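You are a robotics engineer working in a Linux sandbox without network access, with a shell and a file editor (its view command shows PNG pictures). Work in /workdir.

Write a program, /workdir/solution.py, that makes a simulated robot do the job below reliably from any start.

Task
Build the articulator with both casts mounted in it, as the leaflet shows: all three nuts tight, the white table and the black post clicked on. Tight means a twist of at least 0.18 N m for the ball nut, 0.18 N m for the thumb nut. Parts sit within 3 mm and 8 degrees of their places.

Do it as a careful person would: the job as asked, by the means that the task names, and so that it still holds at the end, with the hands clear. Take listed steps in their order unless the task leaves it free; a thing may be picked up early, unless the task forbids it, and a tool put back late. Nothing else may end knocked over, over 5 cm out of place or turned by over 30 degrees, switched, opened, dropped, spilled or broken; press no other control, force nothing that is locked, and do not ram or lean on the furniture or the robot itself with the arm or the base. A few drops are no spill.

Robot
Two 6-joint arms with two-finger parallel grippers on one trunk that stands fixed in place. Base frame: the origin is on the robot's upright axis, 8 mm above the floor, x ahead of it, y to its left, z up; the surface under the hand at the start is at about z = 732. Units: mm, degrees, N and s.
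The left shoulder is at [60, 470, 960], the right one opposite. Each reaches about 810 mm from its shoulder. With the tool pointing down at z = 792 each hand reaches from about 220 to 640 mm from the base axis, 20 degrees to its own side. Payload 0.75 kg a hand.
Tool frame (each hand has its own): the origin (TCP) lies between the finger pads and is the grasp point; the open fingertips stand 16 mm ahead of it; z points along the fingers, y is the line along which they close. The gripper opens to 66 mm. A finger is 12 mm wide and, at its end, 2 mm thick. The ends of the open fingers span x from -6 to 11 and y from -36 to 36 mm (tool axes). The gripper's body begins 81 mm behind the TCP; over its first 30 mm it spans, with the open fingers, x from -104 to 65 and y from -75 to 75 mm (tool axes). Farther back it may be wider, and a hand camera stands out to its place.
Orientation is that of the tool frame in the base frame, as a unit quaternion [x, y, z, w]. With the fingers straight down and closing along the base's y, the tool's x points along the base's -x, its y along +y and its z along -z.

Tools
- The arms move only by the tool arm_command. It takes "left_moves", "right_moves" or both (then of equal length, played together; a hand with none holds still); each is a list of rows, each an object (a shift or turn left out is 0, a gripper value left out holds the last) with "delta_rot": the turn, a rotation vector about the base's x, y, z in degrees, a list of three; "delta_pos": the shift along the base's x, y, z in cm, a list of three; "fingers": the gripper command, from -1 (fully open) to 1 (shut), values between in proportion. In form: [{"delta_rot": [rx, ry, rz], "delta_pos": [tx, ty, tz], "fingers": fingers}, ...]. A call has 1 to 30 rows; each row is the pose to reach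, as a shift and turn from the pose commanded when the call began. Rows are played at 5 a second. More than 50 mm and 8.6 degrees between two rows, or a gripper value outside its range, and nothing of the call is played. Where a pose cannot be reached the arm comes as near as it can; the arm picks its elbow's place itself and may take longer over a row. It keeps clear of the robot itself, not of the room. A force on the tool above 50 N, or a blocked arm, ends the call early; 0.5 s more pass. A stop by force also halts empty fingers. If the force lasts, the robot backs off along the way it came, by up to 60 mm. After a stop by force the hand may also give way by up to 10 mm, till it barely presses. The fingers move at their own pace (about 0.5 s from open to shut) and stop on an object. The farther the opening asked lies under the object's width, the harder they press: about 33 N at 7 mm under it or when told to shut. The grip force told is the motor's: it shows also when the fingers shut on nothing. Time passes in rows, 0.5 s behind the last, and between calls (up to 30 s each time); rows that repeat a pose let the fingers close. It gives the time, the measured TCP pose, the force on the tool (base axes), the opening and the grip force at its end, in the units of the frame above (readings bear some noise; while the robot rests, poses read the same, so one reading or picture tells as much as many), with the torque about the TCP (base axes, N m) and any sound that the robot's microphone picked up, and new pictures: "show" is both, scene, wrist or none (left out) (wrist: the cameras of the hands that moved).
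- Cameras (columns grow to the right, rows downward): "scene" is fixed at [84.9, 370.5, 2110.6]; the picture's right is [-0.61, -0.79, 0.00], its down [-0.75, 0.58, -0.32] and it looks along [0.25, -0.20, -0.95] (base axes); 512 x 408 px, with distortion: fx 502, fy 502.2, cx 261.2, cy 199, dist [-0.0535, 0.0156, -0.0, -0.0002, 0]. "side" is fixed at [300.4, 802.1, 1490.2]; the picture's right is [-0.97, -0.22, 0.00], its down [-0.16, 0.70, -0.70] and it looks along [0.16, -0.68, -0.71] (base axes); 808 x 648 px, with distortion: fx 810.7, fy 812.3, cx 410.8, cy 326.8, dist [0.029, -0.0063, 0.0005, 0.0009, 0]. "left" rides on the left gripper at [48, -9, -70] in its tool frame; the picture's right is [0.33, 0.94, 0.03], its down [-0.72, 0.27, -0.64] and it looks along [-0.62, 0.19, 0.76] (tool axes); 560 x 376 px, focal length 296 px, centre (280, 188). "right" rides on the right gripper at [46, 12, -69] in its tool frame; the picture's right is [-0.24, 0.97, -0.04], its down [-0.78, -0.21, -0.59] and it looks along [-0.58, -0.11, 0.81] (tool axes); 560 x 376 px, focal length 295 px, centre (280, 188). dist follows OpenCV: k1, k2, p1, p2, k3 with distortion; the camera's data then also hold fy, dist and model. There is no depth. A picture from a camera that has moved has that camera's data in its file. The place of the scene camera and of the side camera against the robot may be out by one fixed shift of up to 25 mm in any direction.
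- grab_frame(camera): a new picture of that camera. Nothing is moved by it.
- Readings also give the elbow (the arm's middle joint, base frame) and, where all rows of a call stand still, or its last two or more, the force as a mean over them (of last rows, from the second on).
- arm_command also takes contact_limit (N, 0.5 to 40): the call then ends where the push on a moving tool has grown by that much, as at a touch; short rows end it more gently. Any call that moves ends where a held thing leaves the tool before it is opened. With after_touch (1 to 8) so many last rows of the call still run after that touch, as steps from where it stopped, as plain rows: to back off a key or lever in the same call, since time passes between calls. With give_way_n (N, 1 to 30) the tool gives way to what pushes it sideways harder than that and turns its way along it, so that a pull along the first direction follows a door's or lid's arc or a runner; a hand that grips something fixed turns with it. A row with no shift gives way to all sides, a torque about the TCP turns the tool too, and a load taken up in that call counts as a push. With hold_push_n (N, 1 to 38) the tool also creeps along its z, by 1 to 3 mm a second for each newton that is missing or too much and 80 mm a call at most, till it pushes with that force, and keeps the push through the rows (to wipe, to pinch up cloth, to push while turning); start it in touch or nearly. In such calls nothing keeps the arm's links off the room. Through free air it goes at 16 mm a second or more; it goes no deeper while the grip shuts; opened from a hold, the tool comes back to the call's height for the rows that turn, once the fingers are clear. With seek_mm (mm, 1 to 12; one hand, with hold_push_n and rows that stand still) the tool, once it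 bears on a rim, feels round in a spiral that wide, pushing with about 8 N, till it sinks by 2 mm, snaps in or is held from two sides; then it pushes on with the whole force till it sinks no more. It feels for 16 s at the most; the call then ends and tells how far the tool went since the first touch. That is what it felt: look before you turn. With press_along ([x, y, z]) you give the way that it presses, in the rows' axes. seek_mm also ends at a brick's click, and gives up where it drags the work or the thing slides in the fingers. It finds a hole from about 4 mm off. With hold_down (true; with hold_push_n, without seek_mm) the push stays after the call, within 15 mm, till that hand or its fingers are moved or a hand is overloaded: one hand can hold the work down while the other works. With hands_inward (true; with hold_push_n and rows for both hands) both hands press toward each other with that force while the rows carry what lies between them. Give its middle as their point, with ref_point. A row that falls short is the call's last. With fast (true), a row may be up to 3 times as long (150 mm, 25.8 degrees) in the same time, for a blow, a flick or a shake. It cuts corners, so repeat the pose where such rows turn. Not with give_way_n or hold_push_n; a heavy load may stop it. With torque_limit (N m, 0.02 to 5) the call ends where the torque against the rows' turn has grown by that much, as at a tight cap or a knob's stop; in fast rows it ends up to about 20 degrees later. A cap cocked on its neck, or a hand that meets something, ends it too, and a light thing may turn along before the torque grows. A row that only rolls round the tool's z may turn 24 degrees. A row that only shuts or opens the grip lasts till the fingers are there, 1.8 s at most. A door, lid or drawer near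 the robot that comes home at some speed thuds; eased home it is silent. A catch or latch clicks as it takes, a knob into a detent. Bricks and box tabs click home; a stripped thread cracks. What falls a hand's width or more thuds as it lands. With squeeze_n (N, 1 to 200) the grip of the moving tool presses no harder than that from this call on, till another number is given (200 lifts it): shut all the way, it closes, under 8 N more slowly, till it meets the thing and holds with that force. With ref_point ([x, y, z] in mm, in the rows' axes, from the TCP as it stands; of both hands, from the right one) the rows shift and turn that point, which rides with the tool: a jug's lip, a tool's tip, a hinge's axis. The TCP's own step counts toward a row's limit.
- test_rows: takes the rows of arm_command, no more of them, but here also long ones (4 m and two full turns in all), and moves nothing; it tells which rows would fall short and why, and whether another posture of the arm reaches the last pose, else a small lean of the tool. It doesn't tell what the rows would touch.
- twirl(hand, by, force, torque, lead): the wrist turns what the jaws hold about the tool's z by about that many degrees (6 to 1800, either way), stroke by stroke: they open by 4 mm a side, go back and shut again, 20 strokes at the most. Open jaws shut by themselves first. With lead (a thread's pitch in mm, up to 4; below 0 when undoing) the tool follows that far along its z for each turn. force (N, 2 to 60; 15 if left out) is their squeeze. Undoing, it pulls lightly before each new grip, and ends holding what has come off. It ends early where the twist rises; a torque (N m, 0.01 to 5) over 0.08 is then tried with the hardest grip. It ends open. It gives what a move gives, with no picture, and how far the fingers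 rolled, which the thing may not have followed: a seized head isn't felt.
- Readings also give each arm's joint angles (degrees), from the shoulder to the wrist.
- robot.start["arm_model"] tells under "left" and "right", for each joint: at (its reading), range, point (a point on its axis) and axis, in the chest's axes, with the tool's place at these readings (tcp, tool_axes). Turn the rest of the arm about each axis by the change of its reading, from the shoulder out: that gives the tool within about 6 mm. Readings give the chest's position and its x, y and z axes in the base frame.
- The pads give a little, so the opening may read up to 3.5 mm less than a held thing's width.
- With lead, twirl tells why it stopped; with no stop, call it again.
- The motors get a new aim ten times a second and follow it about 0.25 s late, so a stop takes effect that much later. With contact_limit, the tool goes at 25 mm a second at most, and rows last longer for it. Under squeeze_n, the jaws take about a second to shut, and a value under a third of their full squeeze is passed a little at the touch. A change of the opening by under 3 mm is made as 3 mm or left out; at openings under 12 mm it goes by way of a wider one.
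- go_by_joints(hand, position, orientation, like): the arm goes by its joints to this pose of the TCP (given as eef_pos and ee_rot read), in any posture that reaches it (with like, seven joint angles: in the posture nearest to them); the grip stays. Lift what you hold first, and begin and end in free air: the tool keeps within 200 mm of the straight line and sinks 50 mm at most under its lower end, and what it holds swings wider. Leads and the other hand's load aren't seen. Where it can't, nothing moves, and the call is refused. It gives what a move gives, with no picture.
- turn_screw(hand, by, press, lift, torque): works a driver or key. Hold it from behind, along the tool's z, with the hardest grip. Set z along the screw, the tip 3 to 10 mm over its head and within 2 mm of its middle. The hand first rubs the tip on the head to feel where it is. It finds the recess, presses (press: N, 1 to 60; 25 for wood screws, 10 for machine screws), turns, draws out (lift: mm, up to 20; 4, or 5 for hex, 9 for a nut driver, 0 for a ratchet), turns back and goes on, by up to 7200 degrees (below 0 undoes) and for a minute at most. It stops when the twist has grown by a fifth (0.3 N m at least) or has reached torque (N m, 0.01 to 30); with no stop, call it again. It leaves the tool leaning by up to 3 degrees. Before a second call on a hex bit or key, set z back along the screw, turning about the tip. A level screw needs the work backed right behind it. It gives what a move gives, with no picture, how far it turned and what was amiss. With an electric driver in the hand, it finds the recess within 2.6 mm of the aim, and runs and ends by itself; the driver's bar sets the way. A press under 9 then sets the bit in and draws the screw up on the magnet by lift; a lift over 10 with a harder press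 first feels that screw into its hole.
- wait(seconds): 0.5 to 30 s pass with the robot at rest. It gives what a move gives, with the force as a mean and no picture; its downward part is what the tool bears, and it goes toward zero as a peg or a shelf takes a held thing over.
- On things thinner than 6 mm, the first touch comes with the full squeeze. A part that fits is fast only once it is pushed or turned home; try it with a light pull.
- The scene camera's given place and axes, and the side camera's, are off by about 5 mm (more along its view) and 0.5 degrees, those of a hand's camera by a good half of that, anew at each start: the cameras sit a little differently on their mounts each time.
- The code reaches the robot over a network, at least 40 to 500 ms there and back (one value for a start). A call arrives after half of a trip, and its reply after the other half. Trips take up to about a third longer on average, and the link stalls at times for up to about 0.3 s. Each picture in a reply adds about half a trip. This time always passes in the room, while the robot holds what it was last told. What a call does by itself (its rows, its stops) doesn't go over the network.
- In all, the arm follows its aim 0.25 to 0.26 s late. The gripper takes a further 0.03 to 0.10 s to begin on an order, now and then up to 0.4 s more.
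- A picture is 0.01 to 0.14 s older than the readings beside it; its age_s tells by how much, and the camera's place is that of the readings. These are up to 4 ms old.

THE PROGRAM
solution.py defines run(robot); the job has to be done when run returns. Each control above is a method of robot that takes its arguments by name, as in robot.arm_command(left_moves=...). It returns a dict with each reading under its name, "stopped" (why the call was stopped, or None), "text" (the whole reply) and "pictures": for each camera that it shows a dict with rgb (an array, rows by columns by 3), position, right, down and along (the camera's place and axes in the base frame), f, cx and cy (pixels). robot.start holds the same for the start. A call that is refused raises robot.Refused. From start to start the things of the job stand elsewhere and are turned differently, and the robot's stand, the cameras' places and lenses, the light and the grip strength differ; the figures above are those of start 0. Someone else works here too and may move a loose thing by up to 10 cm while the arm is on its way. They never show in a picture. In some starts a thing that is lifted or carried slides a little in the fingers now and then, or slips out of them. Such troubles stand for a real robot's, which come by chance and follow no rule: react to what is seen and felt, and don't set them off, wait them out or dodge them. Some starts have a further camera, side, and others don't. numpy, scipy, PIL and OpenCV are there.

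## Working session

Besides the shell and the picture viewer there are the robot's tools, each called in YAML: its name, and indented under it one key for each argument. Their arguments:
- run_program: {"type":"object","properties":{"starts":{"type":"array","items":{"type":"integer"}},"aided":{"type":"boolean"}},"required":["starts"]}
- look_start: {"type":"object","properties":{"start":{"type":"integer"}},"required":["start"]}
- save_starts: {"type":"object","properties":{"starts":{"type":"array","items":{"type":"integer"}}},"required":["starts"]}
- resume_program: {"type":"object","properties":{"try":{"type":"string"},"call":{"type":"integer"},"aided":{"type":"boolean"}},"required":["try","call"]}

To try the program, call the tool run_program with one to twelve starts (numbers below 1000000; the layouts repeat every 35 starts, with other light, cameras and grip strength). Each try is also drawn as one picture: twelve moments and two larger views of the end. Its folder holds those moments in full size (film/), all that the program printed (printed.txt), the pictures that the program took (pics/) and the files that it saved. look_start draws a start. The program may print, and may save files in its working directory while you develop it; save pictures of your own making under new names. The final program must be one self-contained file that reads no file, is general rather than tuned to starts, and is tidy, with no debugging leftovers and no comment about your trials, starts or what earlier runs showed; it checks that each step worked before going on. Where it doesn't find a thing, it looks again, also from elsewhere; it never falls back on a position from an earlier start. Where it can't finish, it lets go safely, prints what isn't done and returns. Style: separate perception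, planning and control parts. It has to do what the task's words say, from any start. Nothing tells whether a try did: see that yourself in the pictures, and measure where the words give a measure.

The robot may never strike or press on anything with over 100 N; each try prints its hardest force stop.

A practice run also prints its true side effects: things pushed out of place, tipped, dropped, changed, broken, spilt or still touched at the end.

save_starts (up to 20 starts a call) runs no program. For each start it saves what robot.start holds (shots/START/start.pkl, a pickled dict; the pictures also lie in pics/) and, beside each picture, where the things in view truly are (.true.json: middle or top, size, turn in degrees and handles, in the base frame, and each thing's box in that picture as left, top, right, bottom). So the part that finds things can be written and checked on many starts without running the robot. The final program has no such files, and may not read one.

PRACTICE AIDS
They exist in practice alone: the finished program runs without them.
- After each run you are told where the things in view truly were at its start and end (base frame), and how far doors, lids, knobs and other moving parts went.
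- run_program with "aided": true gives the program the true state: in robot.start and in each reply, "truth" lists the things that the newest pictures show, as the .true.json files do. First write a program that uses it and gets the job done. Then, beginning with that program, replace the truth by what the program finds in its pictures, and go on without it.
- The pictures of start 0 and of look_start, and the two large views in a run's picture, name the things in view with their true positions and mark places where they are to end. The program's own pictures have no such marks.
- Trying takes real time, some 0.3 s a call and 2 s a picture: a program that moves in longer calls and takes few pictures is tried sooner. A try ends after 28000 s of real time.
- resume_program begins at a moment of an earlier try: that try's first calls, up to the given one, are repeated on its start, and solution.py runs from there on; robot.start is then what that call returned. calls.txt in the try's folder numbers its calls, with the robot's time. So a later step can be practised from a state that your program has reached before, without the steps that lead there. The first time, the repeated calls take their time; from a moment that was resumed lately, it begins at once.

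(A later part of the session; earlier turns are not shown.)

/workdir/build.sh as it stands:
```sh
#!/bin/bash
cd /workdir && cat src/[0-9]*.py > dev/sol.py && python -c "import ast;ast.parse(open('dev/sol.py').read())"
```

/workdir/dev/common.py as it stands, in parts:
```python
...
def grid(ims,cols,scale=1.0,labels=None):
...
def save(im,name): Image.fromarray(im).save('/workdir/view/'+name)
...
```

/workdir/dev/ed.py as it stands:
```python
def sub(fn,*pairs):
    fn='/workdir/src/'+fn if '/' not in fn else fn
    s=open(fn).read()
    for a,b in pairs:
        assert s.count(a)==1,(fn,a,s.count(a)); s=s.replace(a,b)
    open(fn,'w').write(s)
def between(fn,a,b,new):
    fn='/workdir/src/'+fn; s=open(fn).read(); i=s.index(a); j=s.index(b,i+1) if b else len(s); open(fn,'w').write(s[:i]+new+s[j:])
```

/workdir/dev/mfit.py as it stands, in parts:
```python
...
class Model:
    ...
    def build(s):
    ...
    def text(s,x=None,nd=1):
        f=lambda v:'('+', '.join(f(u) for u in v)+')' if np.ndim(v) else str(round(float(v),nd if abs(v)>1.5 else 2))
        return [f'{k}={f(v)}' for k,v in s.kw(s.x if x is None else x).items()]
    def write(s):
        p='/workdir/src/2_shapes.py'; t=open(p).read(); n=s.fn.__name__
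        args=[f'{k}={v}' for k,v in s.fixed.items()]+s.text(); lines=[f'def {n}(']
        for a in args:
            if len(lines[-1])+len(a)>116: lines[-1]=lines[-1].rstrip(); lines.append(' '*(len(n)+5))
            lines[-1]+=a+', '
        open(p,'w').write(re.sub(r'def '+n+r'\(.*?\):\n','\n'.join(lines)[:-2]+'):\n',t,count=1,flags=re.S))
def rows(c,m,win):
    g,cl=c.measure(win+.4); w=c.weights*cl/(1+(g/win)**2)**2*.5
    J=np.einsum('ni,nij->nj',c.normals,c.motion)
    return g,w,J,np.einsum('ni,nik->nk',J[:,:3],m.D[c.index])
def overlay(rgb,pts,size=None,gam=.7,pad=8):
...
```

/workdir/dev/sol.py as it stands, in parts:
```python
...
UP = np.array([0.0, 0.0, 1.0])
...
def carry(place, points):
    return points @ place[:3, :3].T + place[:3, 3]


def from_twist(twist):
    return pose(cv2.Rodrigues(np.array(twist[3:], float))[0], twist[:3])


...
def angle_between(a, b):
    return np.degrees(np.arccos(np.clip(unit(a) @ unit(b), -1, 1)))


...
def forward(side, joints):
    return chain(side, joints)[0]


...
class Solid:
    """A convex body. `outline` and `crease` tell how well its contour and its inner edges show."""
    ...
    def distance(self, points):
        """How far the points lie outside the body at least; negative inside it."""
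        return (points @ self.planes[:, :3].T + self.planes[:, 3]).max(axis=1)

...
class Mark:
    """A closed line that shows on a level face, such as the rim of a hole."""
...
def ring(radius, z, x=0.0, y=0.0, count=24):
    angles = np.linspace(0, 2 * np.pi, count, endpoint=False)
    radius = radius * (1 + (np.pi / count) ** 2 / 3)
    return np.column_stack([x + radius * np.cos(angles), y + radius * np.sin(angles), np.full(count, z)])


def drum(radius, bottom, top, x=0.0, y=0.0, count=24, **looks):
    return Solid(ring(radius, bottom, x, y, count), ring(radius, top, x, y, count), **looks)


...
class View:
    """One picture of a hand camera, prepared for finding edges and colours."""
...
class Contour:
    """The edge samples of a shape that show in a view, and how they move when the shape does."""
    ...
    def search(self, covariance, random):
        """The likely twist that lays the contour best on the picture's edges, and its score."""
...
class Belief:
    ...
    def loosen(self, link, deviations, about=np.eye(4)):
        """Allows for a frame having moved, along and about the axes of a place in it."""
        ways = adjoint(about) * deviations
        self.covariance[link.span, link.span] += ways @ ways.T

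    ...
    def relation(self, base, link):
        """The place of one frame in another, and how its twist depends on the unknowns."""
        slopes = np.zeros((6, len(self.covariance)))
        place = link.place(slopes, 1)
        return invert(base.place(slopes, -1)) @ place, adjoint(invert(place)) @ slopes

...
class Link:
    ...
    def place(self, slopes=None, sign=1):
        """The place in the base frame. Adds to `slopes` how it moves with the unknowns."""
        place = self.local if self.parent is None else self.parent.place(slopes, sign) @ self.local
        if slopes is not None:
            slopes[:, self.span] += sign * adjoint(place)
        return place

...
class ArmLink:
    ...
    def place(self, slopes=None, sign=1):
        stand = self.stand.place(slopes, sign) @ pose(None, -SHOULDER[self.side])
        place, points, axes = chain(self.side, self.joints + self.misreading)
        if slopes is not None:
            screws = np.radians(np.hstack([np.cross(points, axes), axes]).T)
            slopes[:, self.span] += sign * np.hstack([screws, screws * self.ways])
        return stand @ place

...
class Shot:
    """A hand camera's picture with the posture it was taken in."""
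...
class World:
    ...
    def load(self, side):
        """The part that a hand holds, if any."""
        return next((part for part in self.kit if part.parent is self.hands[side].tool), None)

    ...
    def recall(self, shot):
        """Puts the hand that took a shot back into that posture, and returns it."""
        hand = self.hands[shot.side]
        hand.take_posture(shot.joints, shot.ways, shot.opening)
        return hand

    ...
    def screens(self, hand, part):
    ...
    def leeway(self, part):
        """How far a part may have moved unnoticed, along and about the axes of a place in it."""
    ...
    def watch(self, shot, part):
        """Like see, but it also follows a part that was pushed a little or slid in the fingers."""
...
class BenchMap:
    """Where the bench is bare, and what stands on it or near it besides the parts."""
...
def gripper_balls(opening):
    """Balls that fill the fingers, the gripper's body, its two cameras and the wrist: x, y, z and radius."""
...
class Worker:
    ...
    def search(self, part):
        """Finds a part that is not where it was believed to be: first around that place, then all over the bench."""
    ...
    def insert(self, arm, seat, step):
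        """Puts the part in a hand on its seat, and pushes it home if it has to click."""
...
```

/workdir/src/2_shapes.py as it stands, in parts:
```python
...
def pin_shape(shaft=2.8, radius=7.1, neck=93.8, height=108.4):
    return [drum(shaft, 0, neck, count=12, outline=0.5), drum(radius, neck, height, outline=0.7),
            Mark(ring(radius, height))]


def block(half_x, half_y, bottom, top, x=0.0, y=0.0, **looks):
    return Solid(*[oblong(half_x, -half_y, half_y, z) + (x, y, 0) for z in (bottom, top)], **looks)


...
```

View /workdir/view/a.png

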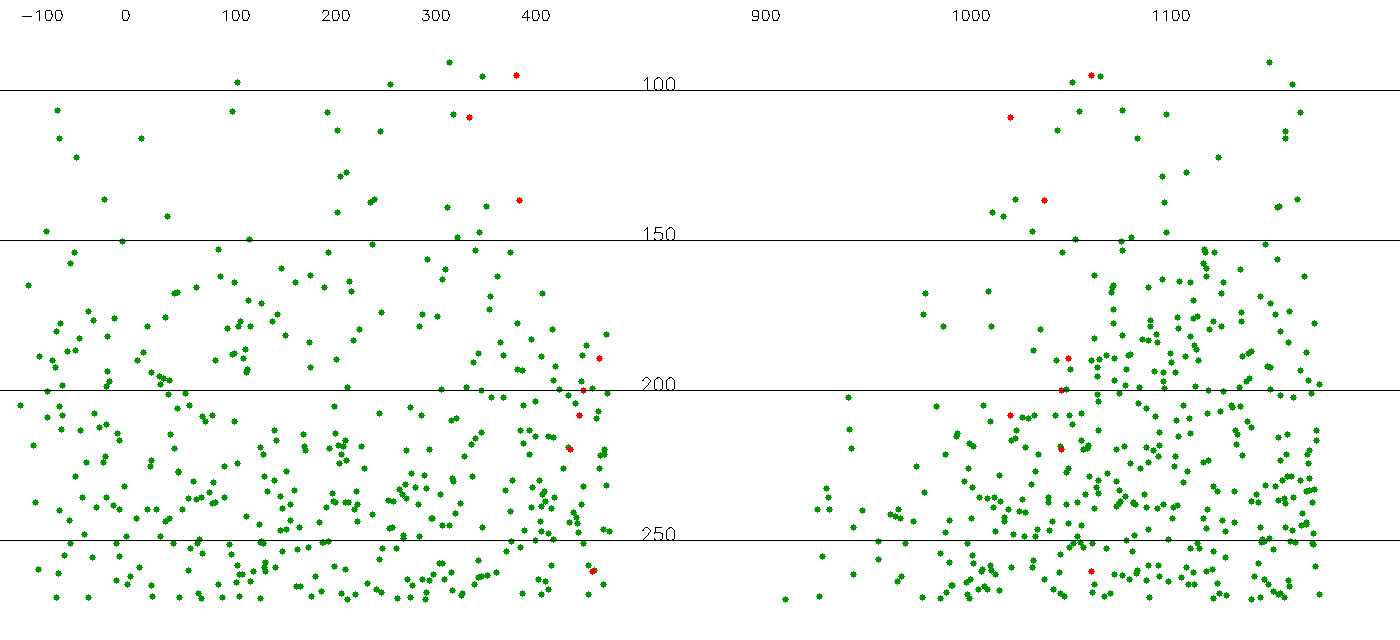

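```bash
cd /workdir/dev && cat > /tmp/pr.py <<'E'
import sys; sys.path.insert(0,'/workdir/dev')
from sol import *
import pickle,collections,re
np.set_printoptions(precision=0,suppress=True,linewidth=250)
D=pickle.load(open('/workdir/runs/033_start0/probe.pkl','rb')); B=gripper_balls(66.0)
G=collections.defaultdict(list); gb=[];go=[]
for s,q,t in D:
    m=re.search(r'joint (\d) at',t); T=forward(s,q); gg=(BenchMap.ROBOT_FOOT.distance(carry(T,B[:,:3]))-B[:,3]); g=gg.min()
    if m: G[int(m[1])].append(q)
    elif 'body' in t: gb.append(g)
    else: go.append(g)
for j,v in G.items():
    v=np.array(v); print(j,len(v),np.percentile(abs(v),[0,10,50,90,100],axis=0).T.tolist().__len__(),[np.percentile(abs(v[:,k]),[0,50,100]).round().tolist() for k in range(6)])
print(np.sort(gb)[-40:]); print(np.sort(go)[:40])
E
python /tmp/pr.py; cd ..; W=150 ./lg 6_start56 495 530 "look\|work\|bel" | head -20
```

```text
6 122 6 [[4.0, 69.0, 86.0], [0.0, 25.0, 65.0], [30.0, 106.0, 166.0], [0.0, 28.0, 118.0], [19.0, 55.0, 121.0], [46.0, 132.0, 168.0]]
[-13. -12. -12. -12. -11. -11. -11. -11. -11. -10. -10.  -9.  -9.  -8.  -8.  -8.  -8.  -7.  -7.  -6.  -6.  -6.  -6.  -5.  -4.  -4.  -3.  -3.  -2.  -2.  -1.   3.   6.   8.   9.  11.  21.  24.  29.  53.]
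[-20. -14.  -9.  -6.  -5.  -3.  -2.  -2.  -2.  -1.  -0.   0.   1.   2.   2.   3.   3.   3.   3.   4.   4.   4.   5.   6.   6.   7.   7.   7.   8.   8.   8.   8.   9.   9.   9.  10.  10.  11.  11.  11.]
 500 settle (-1 -0.1 0.9)
 501 shut 27 F(-17.1 6.1 4.8) T0.15 w27.1 tip(541.3 154.1 751.9)
 502 insert
 502 hover
 508 settle (-0.1 0.1 -0.4)
 510 lower True (0.8 -1.4 -1) lean 39 tilt -4 F(4.9 -10.3 8.8) T0.1 w26.7 tip(407.6 -158 847.1)
 510 let_go
 513 DUMP == thumb nut t 1311.5 real 1955
 513 pick left thumb nut lean 0 tilt 0 q [ -29. 31. 108. 1. 41. -119.]
 517 settle (0.1 0.6 -0.9)
 518 shut 25 F(-3.2 1 3.7) T01 w23.8 tip(411.1 272.7 743.5)
 519 put_down
 521 settle (-0.3 -0.2 0.4)
 522 lower True (1.8 -1.1 -0.9) lean 0 tilt -0 F(-6 9.1 5.1) T03 w23.8 tip(377.3 -0.5 734)
 522 let_go
 525 pick right thumb nut lean 0 tilt -0 q [55. 60. 51. 1. 71. 12.]
```

```bash
cd /workdir && for s in 5_start6 6_start47 6_start36 6_start52 6_start54 2_start56; do echo $s; W=120 ./lg $s | awk '/== incisal/{p=1} p' | grep "pick\|look inc\|lower" | cut -c1-105; done; cat dev/common.py | head -40
```

```text
5_start6
 493 pick left incisal pin lean 0 tilt -0 q [ -37. 16. 110. -1. 56. -136.]
 494 look incisal pin 0.21 bel (364.8 230.6 796.8) y6 t0.2 | d (-4.8 2.4 1.2) y-84 t0
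 495 look incisal pin 0.26 bel (364.7 230.7 796.9) y6 t0.3 | d (-4.7 2.3 1.1) y-84 t0
 499 look incisal pin 0.19 bel (362.8 232.1 849.7) y4 t0.7 | d (-3.8 1.9 2.3) y-84 t0
 511 lower True (1 -2 1.7) lean -1 tilt -0 F(4.4 -5.7 13.3) T0.02 w12.9 tip(351.5 24 860.5)
 514 look incisal pin 0.16 bel (349.9 23.2 814.2) y75 t0.8 | d (-1.9 4.8 2.8) y-13 t1 inframe (1 -54.5 28
 514 pick left incisal pin lean 1 tilt -0 q [-56. 40. 64. -1. 76. -14.]
 515 look incisal pin 0.16 bel (352.2 24.3 815.7) y75 t1.6 | d (-4.2 3.7 1.3) y-13 t1 inframe (1 -54.5 28
 516 look incisal pin 0.14 bel (352.1 24.7 815.6) y75 t1.7 | d (-4.1 3.3 1.4) y-13 t1 inframe (1 -54.5 28
 519 look incisal pin 0.10 bel (352 25.5 871.7) y75 t2 | d (-4 3.5 2.3) y-13 t1
 524 lower True (1.6 -0.7 1.6) lean 0 tilt 0 F(5.8 -9.3 13.6) T01 w12.9 tip(351.9 26.1 858.6)
 527 look incisal pin 0.08 bel (351.6 25.1 814.8) y16 t0.1 | d (-3.6 4.9 2.2) y-73 t2 inframe (1 -52.5 28
6_start47
 563 pick left incisal pin lean -7 tilt 0 q [-49. 26. 91. -10. 64. -99.]
 564 look incisal pin 0.23 bel (337.6 98.8 806.8) y-22 t1.2 | d (-10.6 0.2 1.2) y-85 t0
 565 look incisal pin 0.37 bel (337.5 98.7 806.9) y-22 t1.2 | d (-10.5 0.3 1.1) y-85 t0
 568 look incisal pin 0.08 bel (337.2 98.8 861.7) y-21 t1 | d (-10.2 0.2 1.3) y-84 t0
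 569 look incisal pin 0.23 bel (276.4 -52.1 953.2) y8 t0.3 | d (-9.4 0.1 1.8) y-54 t1
 570 look incisal pin 0.22 bel (275.4 -52.4 921.3) y9 t0.2 | d (-9.4 0.4 1.7) y-53 t1
 578 lower True (0.9 -2.2 0) lean -8 tilt -1 F(6.1 -11 13.4) T05 w12.8 tip(277 -54.6 869.9)
 581 look incisal pin 0.25 bel (277 -53.2 825.2) y9 t0.5 | d (-9 -0.8 2.8) y-54 t0 inframe (1.9 -54.3 29.
6_start36
 520 pick left incisal pin lean 22 tilt 0 q [-38. 37. 77. -23. 72. 112.]
 524 look incisal pin 0.12 bel (392.9 107.3 792.7) y-4 t0.2 | d (1.1 1.7 0.3) y-95 t0
 525 look incisal pin 0.16 bel (392.8 107.1 792.9) y-3 t0.4 | d (1.2 1.9 0.1) y-95 t0
 530 look incisal pin 0.13 bel (392.3 106.7 846.2) y-3 t1.4 | d (0.7 2.3 0.8) y-95 t0
 531 look incisal pin 0.21 bel (365.1 -68.4 936) y77 t0.1 | d (0.9 2.4 1) y-16 t1
 532 look incisal pin 0.18 bel (364.4 -68.4 906.4) y77 t0.3 | d (0.6 2.4 0.6) y-17 t1
 540 lower True (1.6 -1.6 1.5) lean 21 tilt -0 F(2.1 -4 8.1) T0.02 w12.5 tip(366.6 -72.3 855.5)
 543 look incisal pin 0.05 bel (364 -69.4 809.9) y76 t0.3 | d (2 3.4 2.1) y-19 t2 inframe (-0.7 -53.7 29)
6_start52
 573 pick left incisal pin lean 22 tilt -0 q [-47. 35. 80. -19. 73. 117.]
 575 look incisal pin 0.20 bel (330.2 79.2 800.1) y11 t0.1 | d (4.8 2.8 0.9) y-79 t0
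 576 look incisal pin 0.21 bel (330.2 79.1 800.1) y11 t0.4 | d (4.8 2.9 0.9) y-79 t0
 582 look incisal pin 0.13 bel (331.1 81.6 855.4) y12 t1.4 | d (3.9 1.4 0.6) y-79 t0
 583 look incisal pin 0.13 bel (314.8 -91.6 946.9) y106 t0.7 | d (4.2 1.6 1.1) y14 t1
 584 look incisal pin 0.15 bel (313.4 -92.4 915.2) y106 t0.6 | d (4.6 0.4 1.8) y12 t2
 591 lower True (0.1 -1.3 0.1) lean 25 tilt 1 F(1.6 -3.5 6.2) T0.04 w13.2 tip(315.3 -95.3 865.5)
 594 look incisal pin 0.17 bel (316 -94.2 819.8) y104 t2.7 | d (3 2.2 1.2) y11 t2 inframe (0 -54.9 29.7) 
6_start54
 526 pick right incisal pin lean -8 tilt 0 q [ 59. 53. 42. 4. 78. 153.]
 527 look incisal pin 0.26 bel (363.7 56.1 808.4) y-2 t0.2 | d (-2.7 -0.1 0.6) y-91 t2
 528 look incisal pin 0.21 bel (363.4 56.2 808.4) y-3 t0.2 | d (-2.4 -0.2 0.6) y-91 t2
 531 look incisal pin 0.30 bel (361.9 55.7 860.3) y-5 t1.7 | d (-0.9 -0.7 0.7) y-91 t2
 532 look incisal pin 0.23 bel (402.6 -72.8 953.2) y7 t1.4 | d (-1.6 -1.2 0.8) y-81 t1
 533 look incisal pin 0.22 bel (402.2 -72.9 925.2) y5 t0.1 | d (-2.2 -1.1 0.8) y-82 t0
 536 lower True (1.2 0.2 0.6) lean -8 tilt 0 F(3.6 2.4 7) T0.04 w12.3 tip(403.5 -72 872)
 539 look incisal pin 0.22 bel (402.9 -72.9 826.7) y6 t0.2 | d (-1.9 -1.1 1.3) y-80 t0 inframe (-1.4 -54.
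2_start56
 650 pick left incisal pin lean 30 tilt -0 q [-57. 34. 85. 35. 61. -99.]
 652 look incisal pin 0.34 bel (415.2 110.3 795.2) y-4 t0.5 | d (-0.2 -1.3 0.8) y-95 t1
 653 look incisal pin 0.26 bel (415.2 110.4 795.5) y-4 t0.6 | d (-0.2 -1.4 0.5) y-95 t1
 658 look incisal pin 0.14 bel (413.1 108.6 850.2) y-5 t3.4 | d (1.9 -0.6 -0.2) y-95 t1
 659 look incisal pin 0.19 bel (352.7 -103.1 941.4) y-107 t0.8 | d (1.3 -3.9 0.6) y164 t3
 660 look incisal pin 0.19 bel (351.6 -102.2 909.7) y-106 t0.6 | d (1.4 -3.8 0.3) y165 t3
 666 lower False (1.2 -4.5 90.9) lean 36 tilt 2 F(7.5 -14.4 2.1) T0.05 w12.9 tip(353.5 -107.1 950.8)
 667 look incisal pin 0.22 bel (351.4 -100.4 911) y-107 t2.3 | d (1.6 -3.6 0) y167 t1
 676 lower True (0.6 -0.2 -1.8) lean 37 tilt 2 F(1.3 -2.3 4.4) T07 w12.9 tip(353.5 -105.5 858.2)
 679 look incisal pin -0.19 bel (352.3 -102.6 813.5) y-105 t0 | d (341.7 -541.4 -816.5) y-137 t87 inframe
 681 look incisal pin -0.11 bel (352.3 -102.6 813.5) y-105 t0 | d (375.7 -460.4 -816.5) y-56 t87 inframe 
 683 look incisal pin -0.14 bel (352.3 -102.7 813.5) y-105 t0 | d (375.7 -460.3 -816.5) y-56 t87 inframe 
import pickle, json, numpy as np, cv2, glob, os
from PIL import Image
def start(i): return pickle.load(open(f'/workdir/shots/{i}/start.pkl','rb'))
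def truth(i):
    out={}
    for f in sorted(glob.glob(f'/workdir/shots/{i}/pics/*.true.json')):
        for t in json.load(open(f))['things']:
            out[(t['name'],tuple(t['centre']))]=t
    return list(out.values())
def grid(ims,cols,scale=1.0,labels=None):
    ims=[cv2.resize(np.ascontiguousarray(i),None,fx=scale,fy=scale,interpolation=cv2.INTER_CUBIC if scale>1 else cv2.INTER_AREA) for i in ims]
    h=max(i.shape[0] for i in ims); w=max(i.shape[1] for i in ims)
    rows=(len(ims)+cols-1)//cols
    G=np.zeros((rows*h,cols*w,3),np.uint8)
    for k,i in enumerate(ims):
        if labels: cv2.putText(i,str(labels[k]),(4,16),cv2.FONT_HERSHEY_SIMPLEX,0.5,(255,255,0),1)
        G[k//cols*h:k//cols*h+i.shape[0],k%cols*w:k%cols*w+i.shape[1]]=i
    return G
def save(im,name): Image.fromarray(im).save('/workdir/view/'+name)
def pic(run,name):
    d=glob.glob(f'/workdir/runs/{run:03d}_*')[0] if isinstance(run,int) else run
    p=json.load(open(f'{d}/pics/{name}.json'))
    for k in('position','right','down','along'): p[k]=np.array(p[k])
    p['rgb']=np.array(Image.open(f'{d}/pics/{name}.png').convert('RGB')); p['name']=name
    return p
def names(run,pat='*'):
    d=glob.glob(f'/workdir/runs/{run:03d}_*')[0] if isinstance(run,int) else run
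    return sorted((os.path.basename(f)[:-4] for f in glob.glob(f'{d}/pics/{pat}.png')),key=lambda n:int(n.split('_')[0]))
np.set_printoptions(precision=2,suppress=True,linewidth=200)
```

```bash
cd /workdir/dev && cat > pin1.py <<'E'
from tf import *
from mfit import overlay
ims=[]
for r,n in (('025_start6',495),('025_start6',499),('026_start47',570),('026_start36',525),('026_start36',531),('026_start52',584),('032_start56',658),('026_start47',581)):
    W,raw,idx,T=pickle.load(open(f'/workdir/runs/{r}/w{n:04d}_6.pkl','rb')); sh=Shot(raw[0],View(raw[1]),*raw[2:]); p=W.kit[idx]; W.watch(sh,p); h=W.recall(sh)
    c=Contour(sh.view,p.shape,W.belief.relation(h.camera,p)[0],W.scale,W.screens(h,p)); ims.append(overlay(raw[1]['rgb'],c.pixels[::3],380))
save(grid(ims,4),'a.png')
E
OPENBLAS_NUM_THREADS=1 python pin1.py
```

```text
Traceback (most recent call last):
  File "/workdir/dev/pin1.py", line 5, in <module>
    W,raw,idx,T=pickle.load(open(f'/workdir/runs/{r}/w{n:04d}_6.pkl','rb')); sh=Shot(raw[0],View(raw[1]),*raw[2:]); p=W.kit[idx]; W.watch(sh,p); h=W.recall(sh)
                            ~~~~^^^^^^^^^^^^^^^^^^^^^^^^^^^^^^^^^^^^^^^^^^
FileNotFoundError: [Errno 2] No such file or directory: '/workdir/runs/025_start6/w0495_6.pkl'
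```

View /workdir/view/a.png

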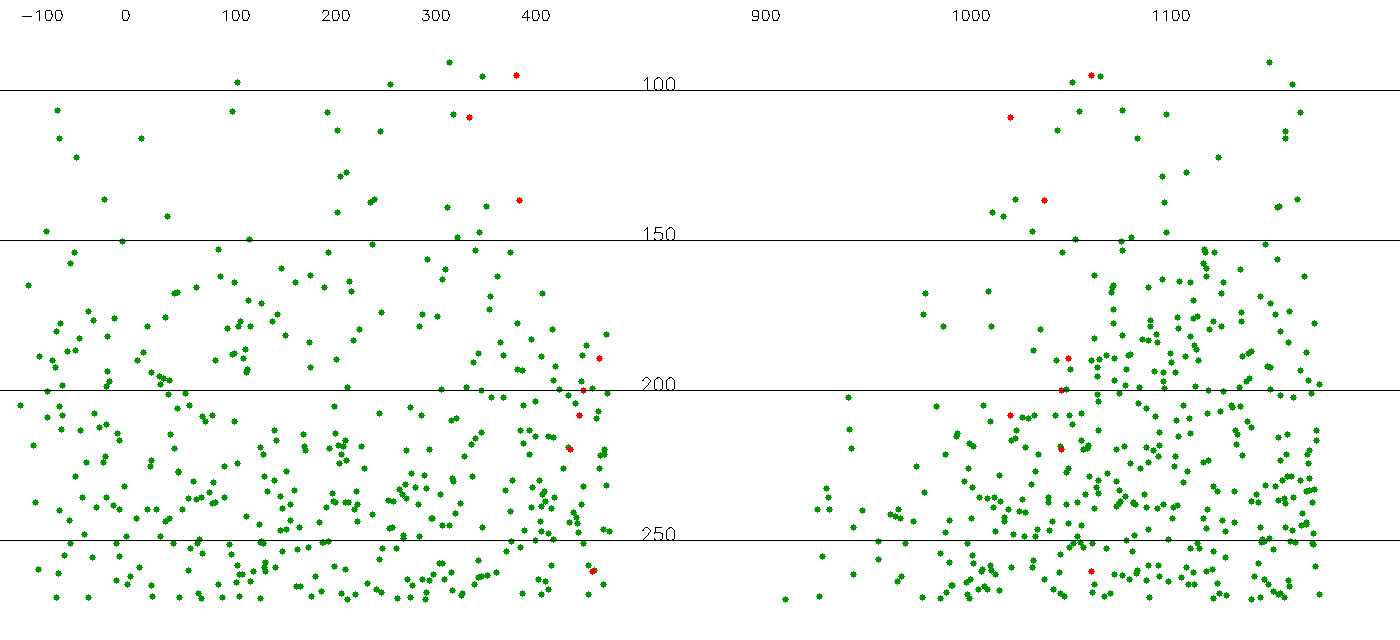

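```bash
cd /workdir/dev && rm -f ../view/a.png && sed -i "s/('025_start6',495),('025_start6',499)/('026_start47',565),('026_start54',531)/" pin1.py && OPENBLAS_NUM_THREADS=1 python pin1.py
```

```text
(no output)
```

View /workdir/view/a.png

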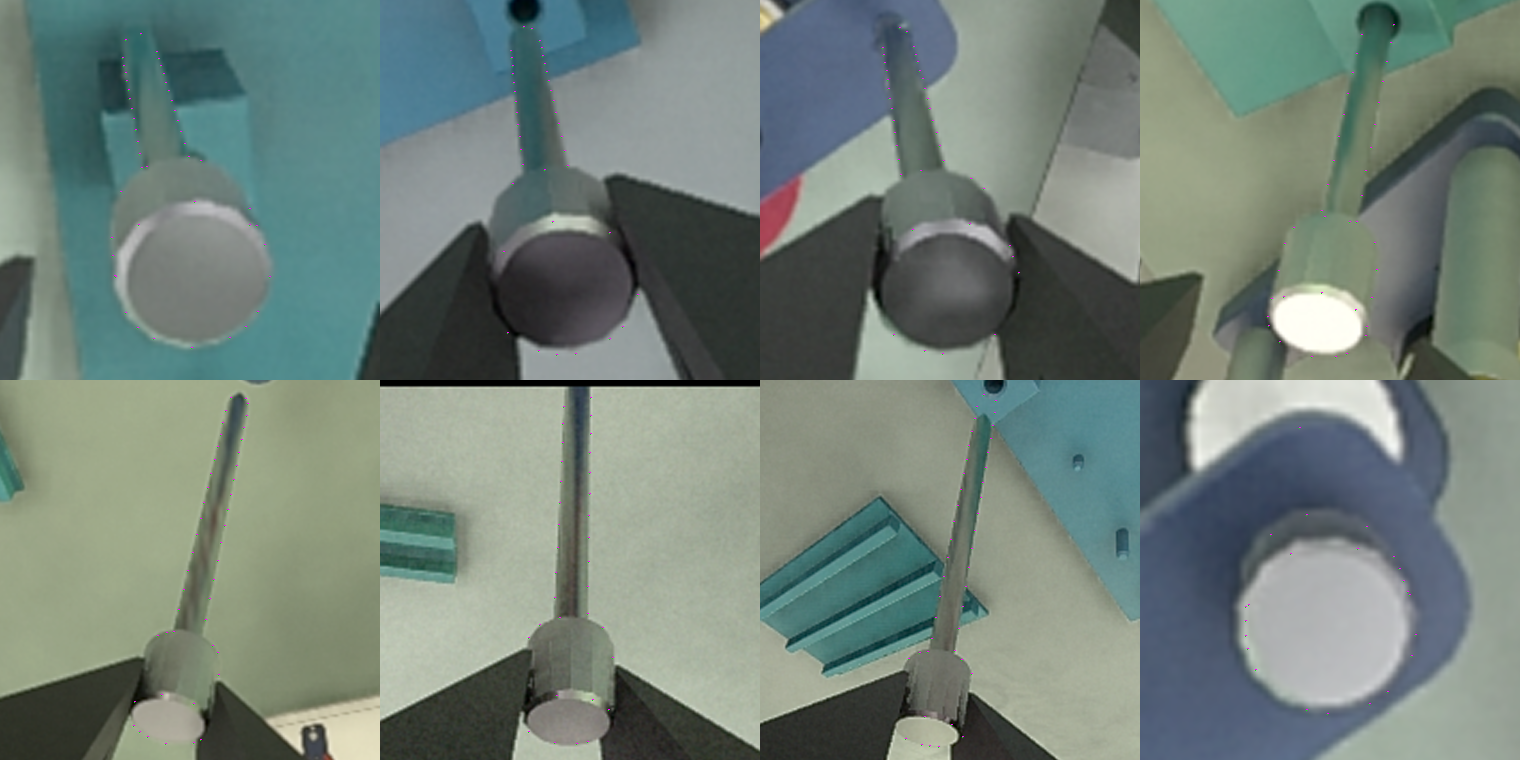

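```bash
cd /workdir/dev && python - <<'E'
from ed import *
between('2_shapes.py','def pin_shape','def block(','''def pin_shape(tip=(0.8, 5.0), shaft=2.8, radius=7.1, neck=94.5, rim=108.0, top=6.0, height=109.2):
    return [Solid(ring(tip[0], 0, count=12), ring(shaft, tip[1], count=12), outline=3.0),
            drum(shaft, tip[1], neck, count=12, outline=0.3), Mark(ring(top, height)), Mark(ring(radius, rim), 0.5),
            Solid(ring(radius, neck), ring(radius, rim), ring(top, height), outline=0.5)]


''')
E
../build.sh; cat > pin2.py <<'E'
from tf import *
from mfit import overlay,Model,rows
m=Model(pin_shape); D=[]
for f in sorted(glob.glob('/workdir/runs/0[23]*/w*_6.pkl')):
    W,raw,idx,T=pickle.load(open(f,'rb')); p=W.kit[idx]; t=[t for t in T if t['name']=='incisal pin']
    if not t or t[0].get('tilt',0)>10 or isinstance(p.parent,Part): continue
    sh=Shot(raw[0],View(raw[1]),*raw[2:]); W.watch(sh,p); h=W.recall(sh); P=W.belief.relation(h.camera,p)[0]
    D.append(dict(v=sh.view,P=P,s=W.scale,sc=W.screens(h,p),rgb=raw[1]['rgb'],up=h.camera.place()[2,:3],tilt=t[0].get('tilt',0),held=p.parent is h.tool,size=np.array(t[0]['size'])/W.scale))
print(len(D),np.median([d['size'] for d in D],0))
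K=len(m.x)
for it,win in enumerate((2,1.6,1.4,1.2,1,1,.8,.8,.8)):
    H=np.diag(1/np.square([.5,2,.5,.3,2,1,1,.05])); b=-H@(m.x-m.x0); keep=[]
    for d in D:
        c=Contour(d['v'],m.shape,d['P'],d['s'],d['sc']); g,w,J,Jk=rows(c,m,win); w=w*.2
        u=d['P'][:3,:3].T@d['up']; pr=np.zeros((6,6)); pr[3,3]=pr[4,4]=1/np.radians(.3+.7*d['tilt'])**2; pr[5,5]=1e6; pb=pr@np.array([0,0,0,-u[1],u[0],0])
        A=(J.T*w)@J+pr+.05*np.eye(6); B=(J.T*w)@Jk; a=(J.T*w)@g+pb; Ai=np.linalg.inv(A)
        H+=(Jk.T*w)@Jk-B.T@Ai@B; b+=(Jk.T*w)@g-B.T@Ai@a; keep.append((Ai,B,a)); d['px']=c.pixels
    dx=np.linalg.solve(H,b); m.x+=dx; m.build()
    for d,(Ai,B,a) in zip(D,keep): d['P']=d['P']@from_twist(Ai@(a-B@dx))
print(m.text(),np.sqrt(np.diag(np.linalg.inv(H))).round(2).tolist()); m.write()
E
OPENBLAS_NUM_THREADS=1 python pin2.py; ../build.sh; cat > pin3.py <<'E'
from tf import *
last=None
for f in sorted(glob.glob('/workdir/runs/0[23]*/w*_6.pkl')):
    W,raw,idx,T=pickle.load(open(f,'rb')); p=W.kit[idx]; t=[t for t in T if t['name']=='incisal pin']
    if not t or t[0].get('tilt',0)>10: continue
    sh=Shot(raw[0],View(raw[1]),*raw[2:]); W.recall(sh); dv,ab=W.leeway(p); W.belief.loosen(p,.3*dv,ab); e=W.watch(sh,p)
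    if f[:26]!=last: print('\n',f[14:26],end=''); last=f[:26]
    print(f" {'H' if W.load(raw[0]) else ''}{e:.2f}:{angle_between(p.place()[:3,2],UP):.1f}/{t[0].get('tilt',0):.1f}",end='')
E
OPENBLAS_NUM_THREADS=1 python pin3.py
```

```text
26 [ 13.9  13.9 109.8]
['tip=(0.87, 5.5)', 'shaft=2.8', 'radius=7.1', 'neck=93.9', 'rim=107.9', 'top=6.4', 'height=109.2'] [0.37, 1.01, 0.06, 0.07, 0.19, 0.12, 0.06, 0.05]

 026_start36/ 0.15:0.2/0.0 0.23:0.2/0.0 H0.28:0.3/0.0 H0.22:1.3/1.0 H0.18:1.5/1.0 0.07:0.5/2.0
 026_start47/ 0.11:1.1/0.0 0.26:1.1/0.0 H0.20:0.5/0.0 H0.27:0.8/1.0 H0.24:0.5/1.0 0.08:0.5/0.0
 026_start52/ 0.25:0.1/0.0 0.27:0.0/0.0 H0.22:0.5/0.0 H0.25:0.6/1.0 H0.25:1.3/2.0 0.18:0.2/2.0
 026_start54/ 0.14:0.2/2.0 0.19:0.1/2.0 H0.29:1.7/2.0 H0.25:1.7/1.0 H0.25:0.9/0.0 0.10:0.1/0.0
 032_start56/ 0.26:0.5/1.0 0.20:0.6/1.0 H0.29:1.1/1.0 H0.27:2.2/3.0 H0.25:2.5/3.0 H0.28:0.8/1.0
```

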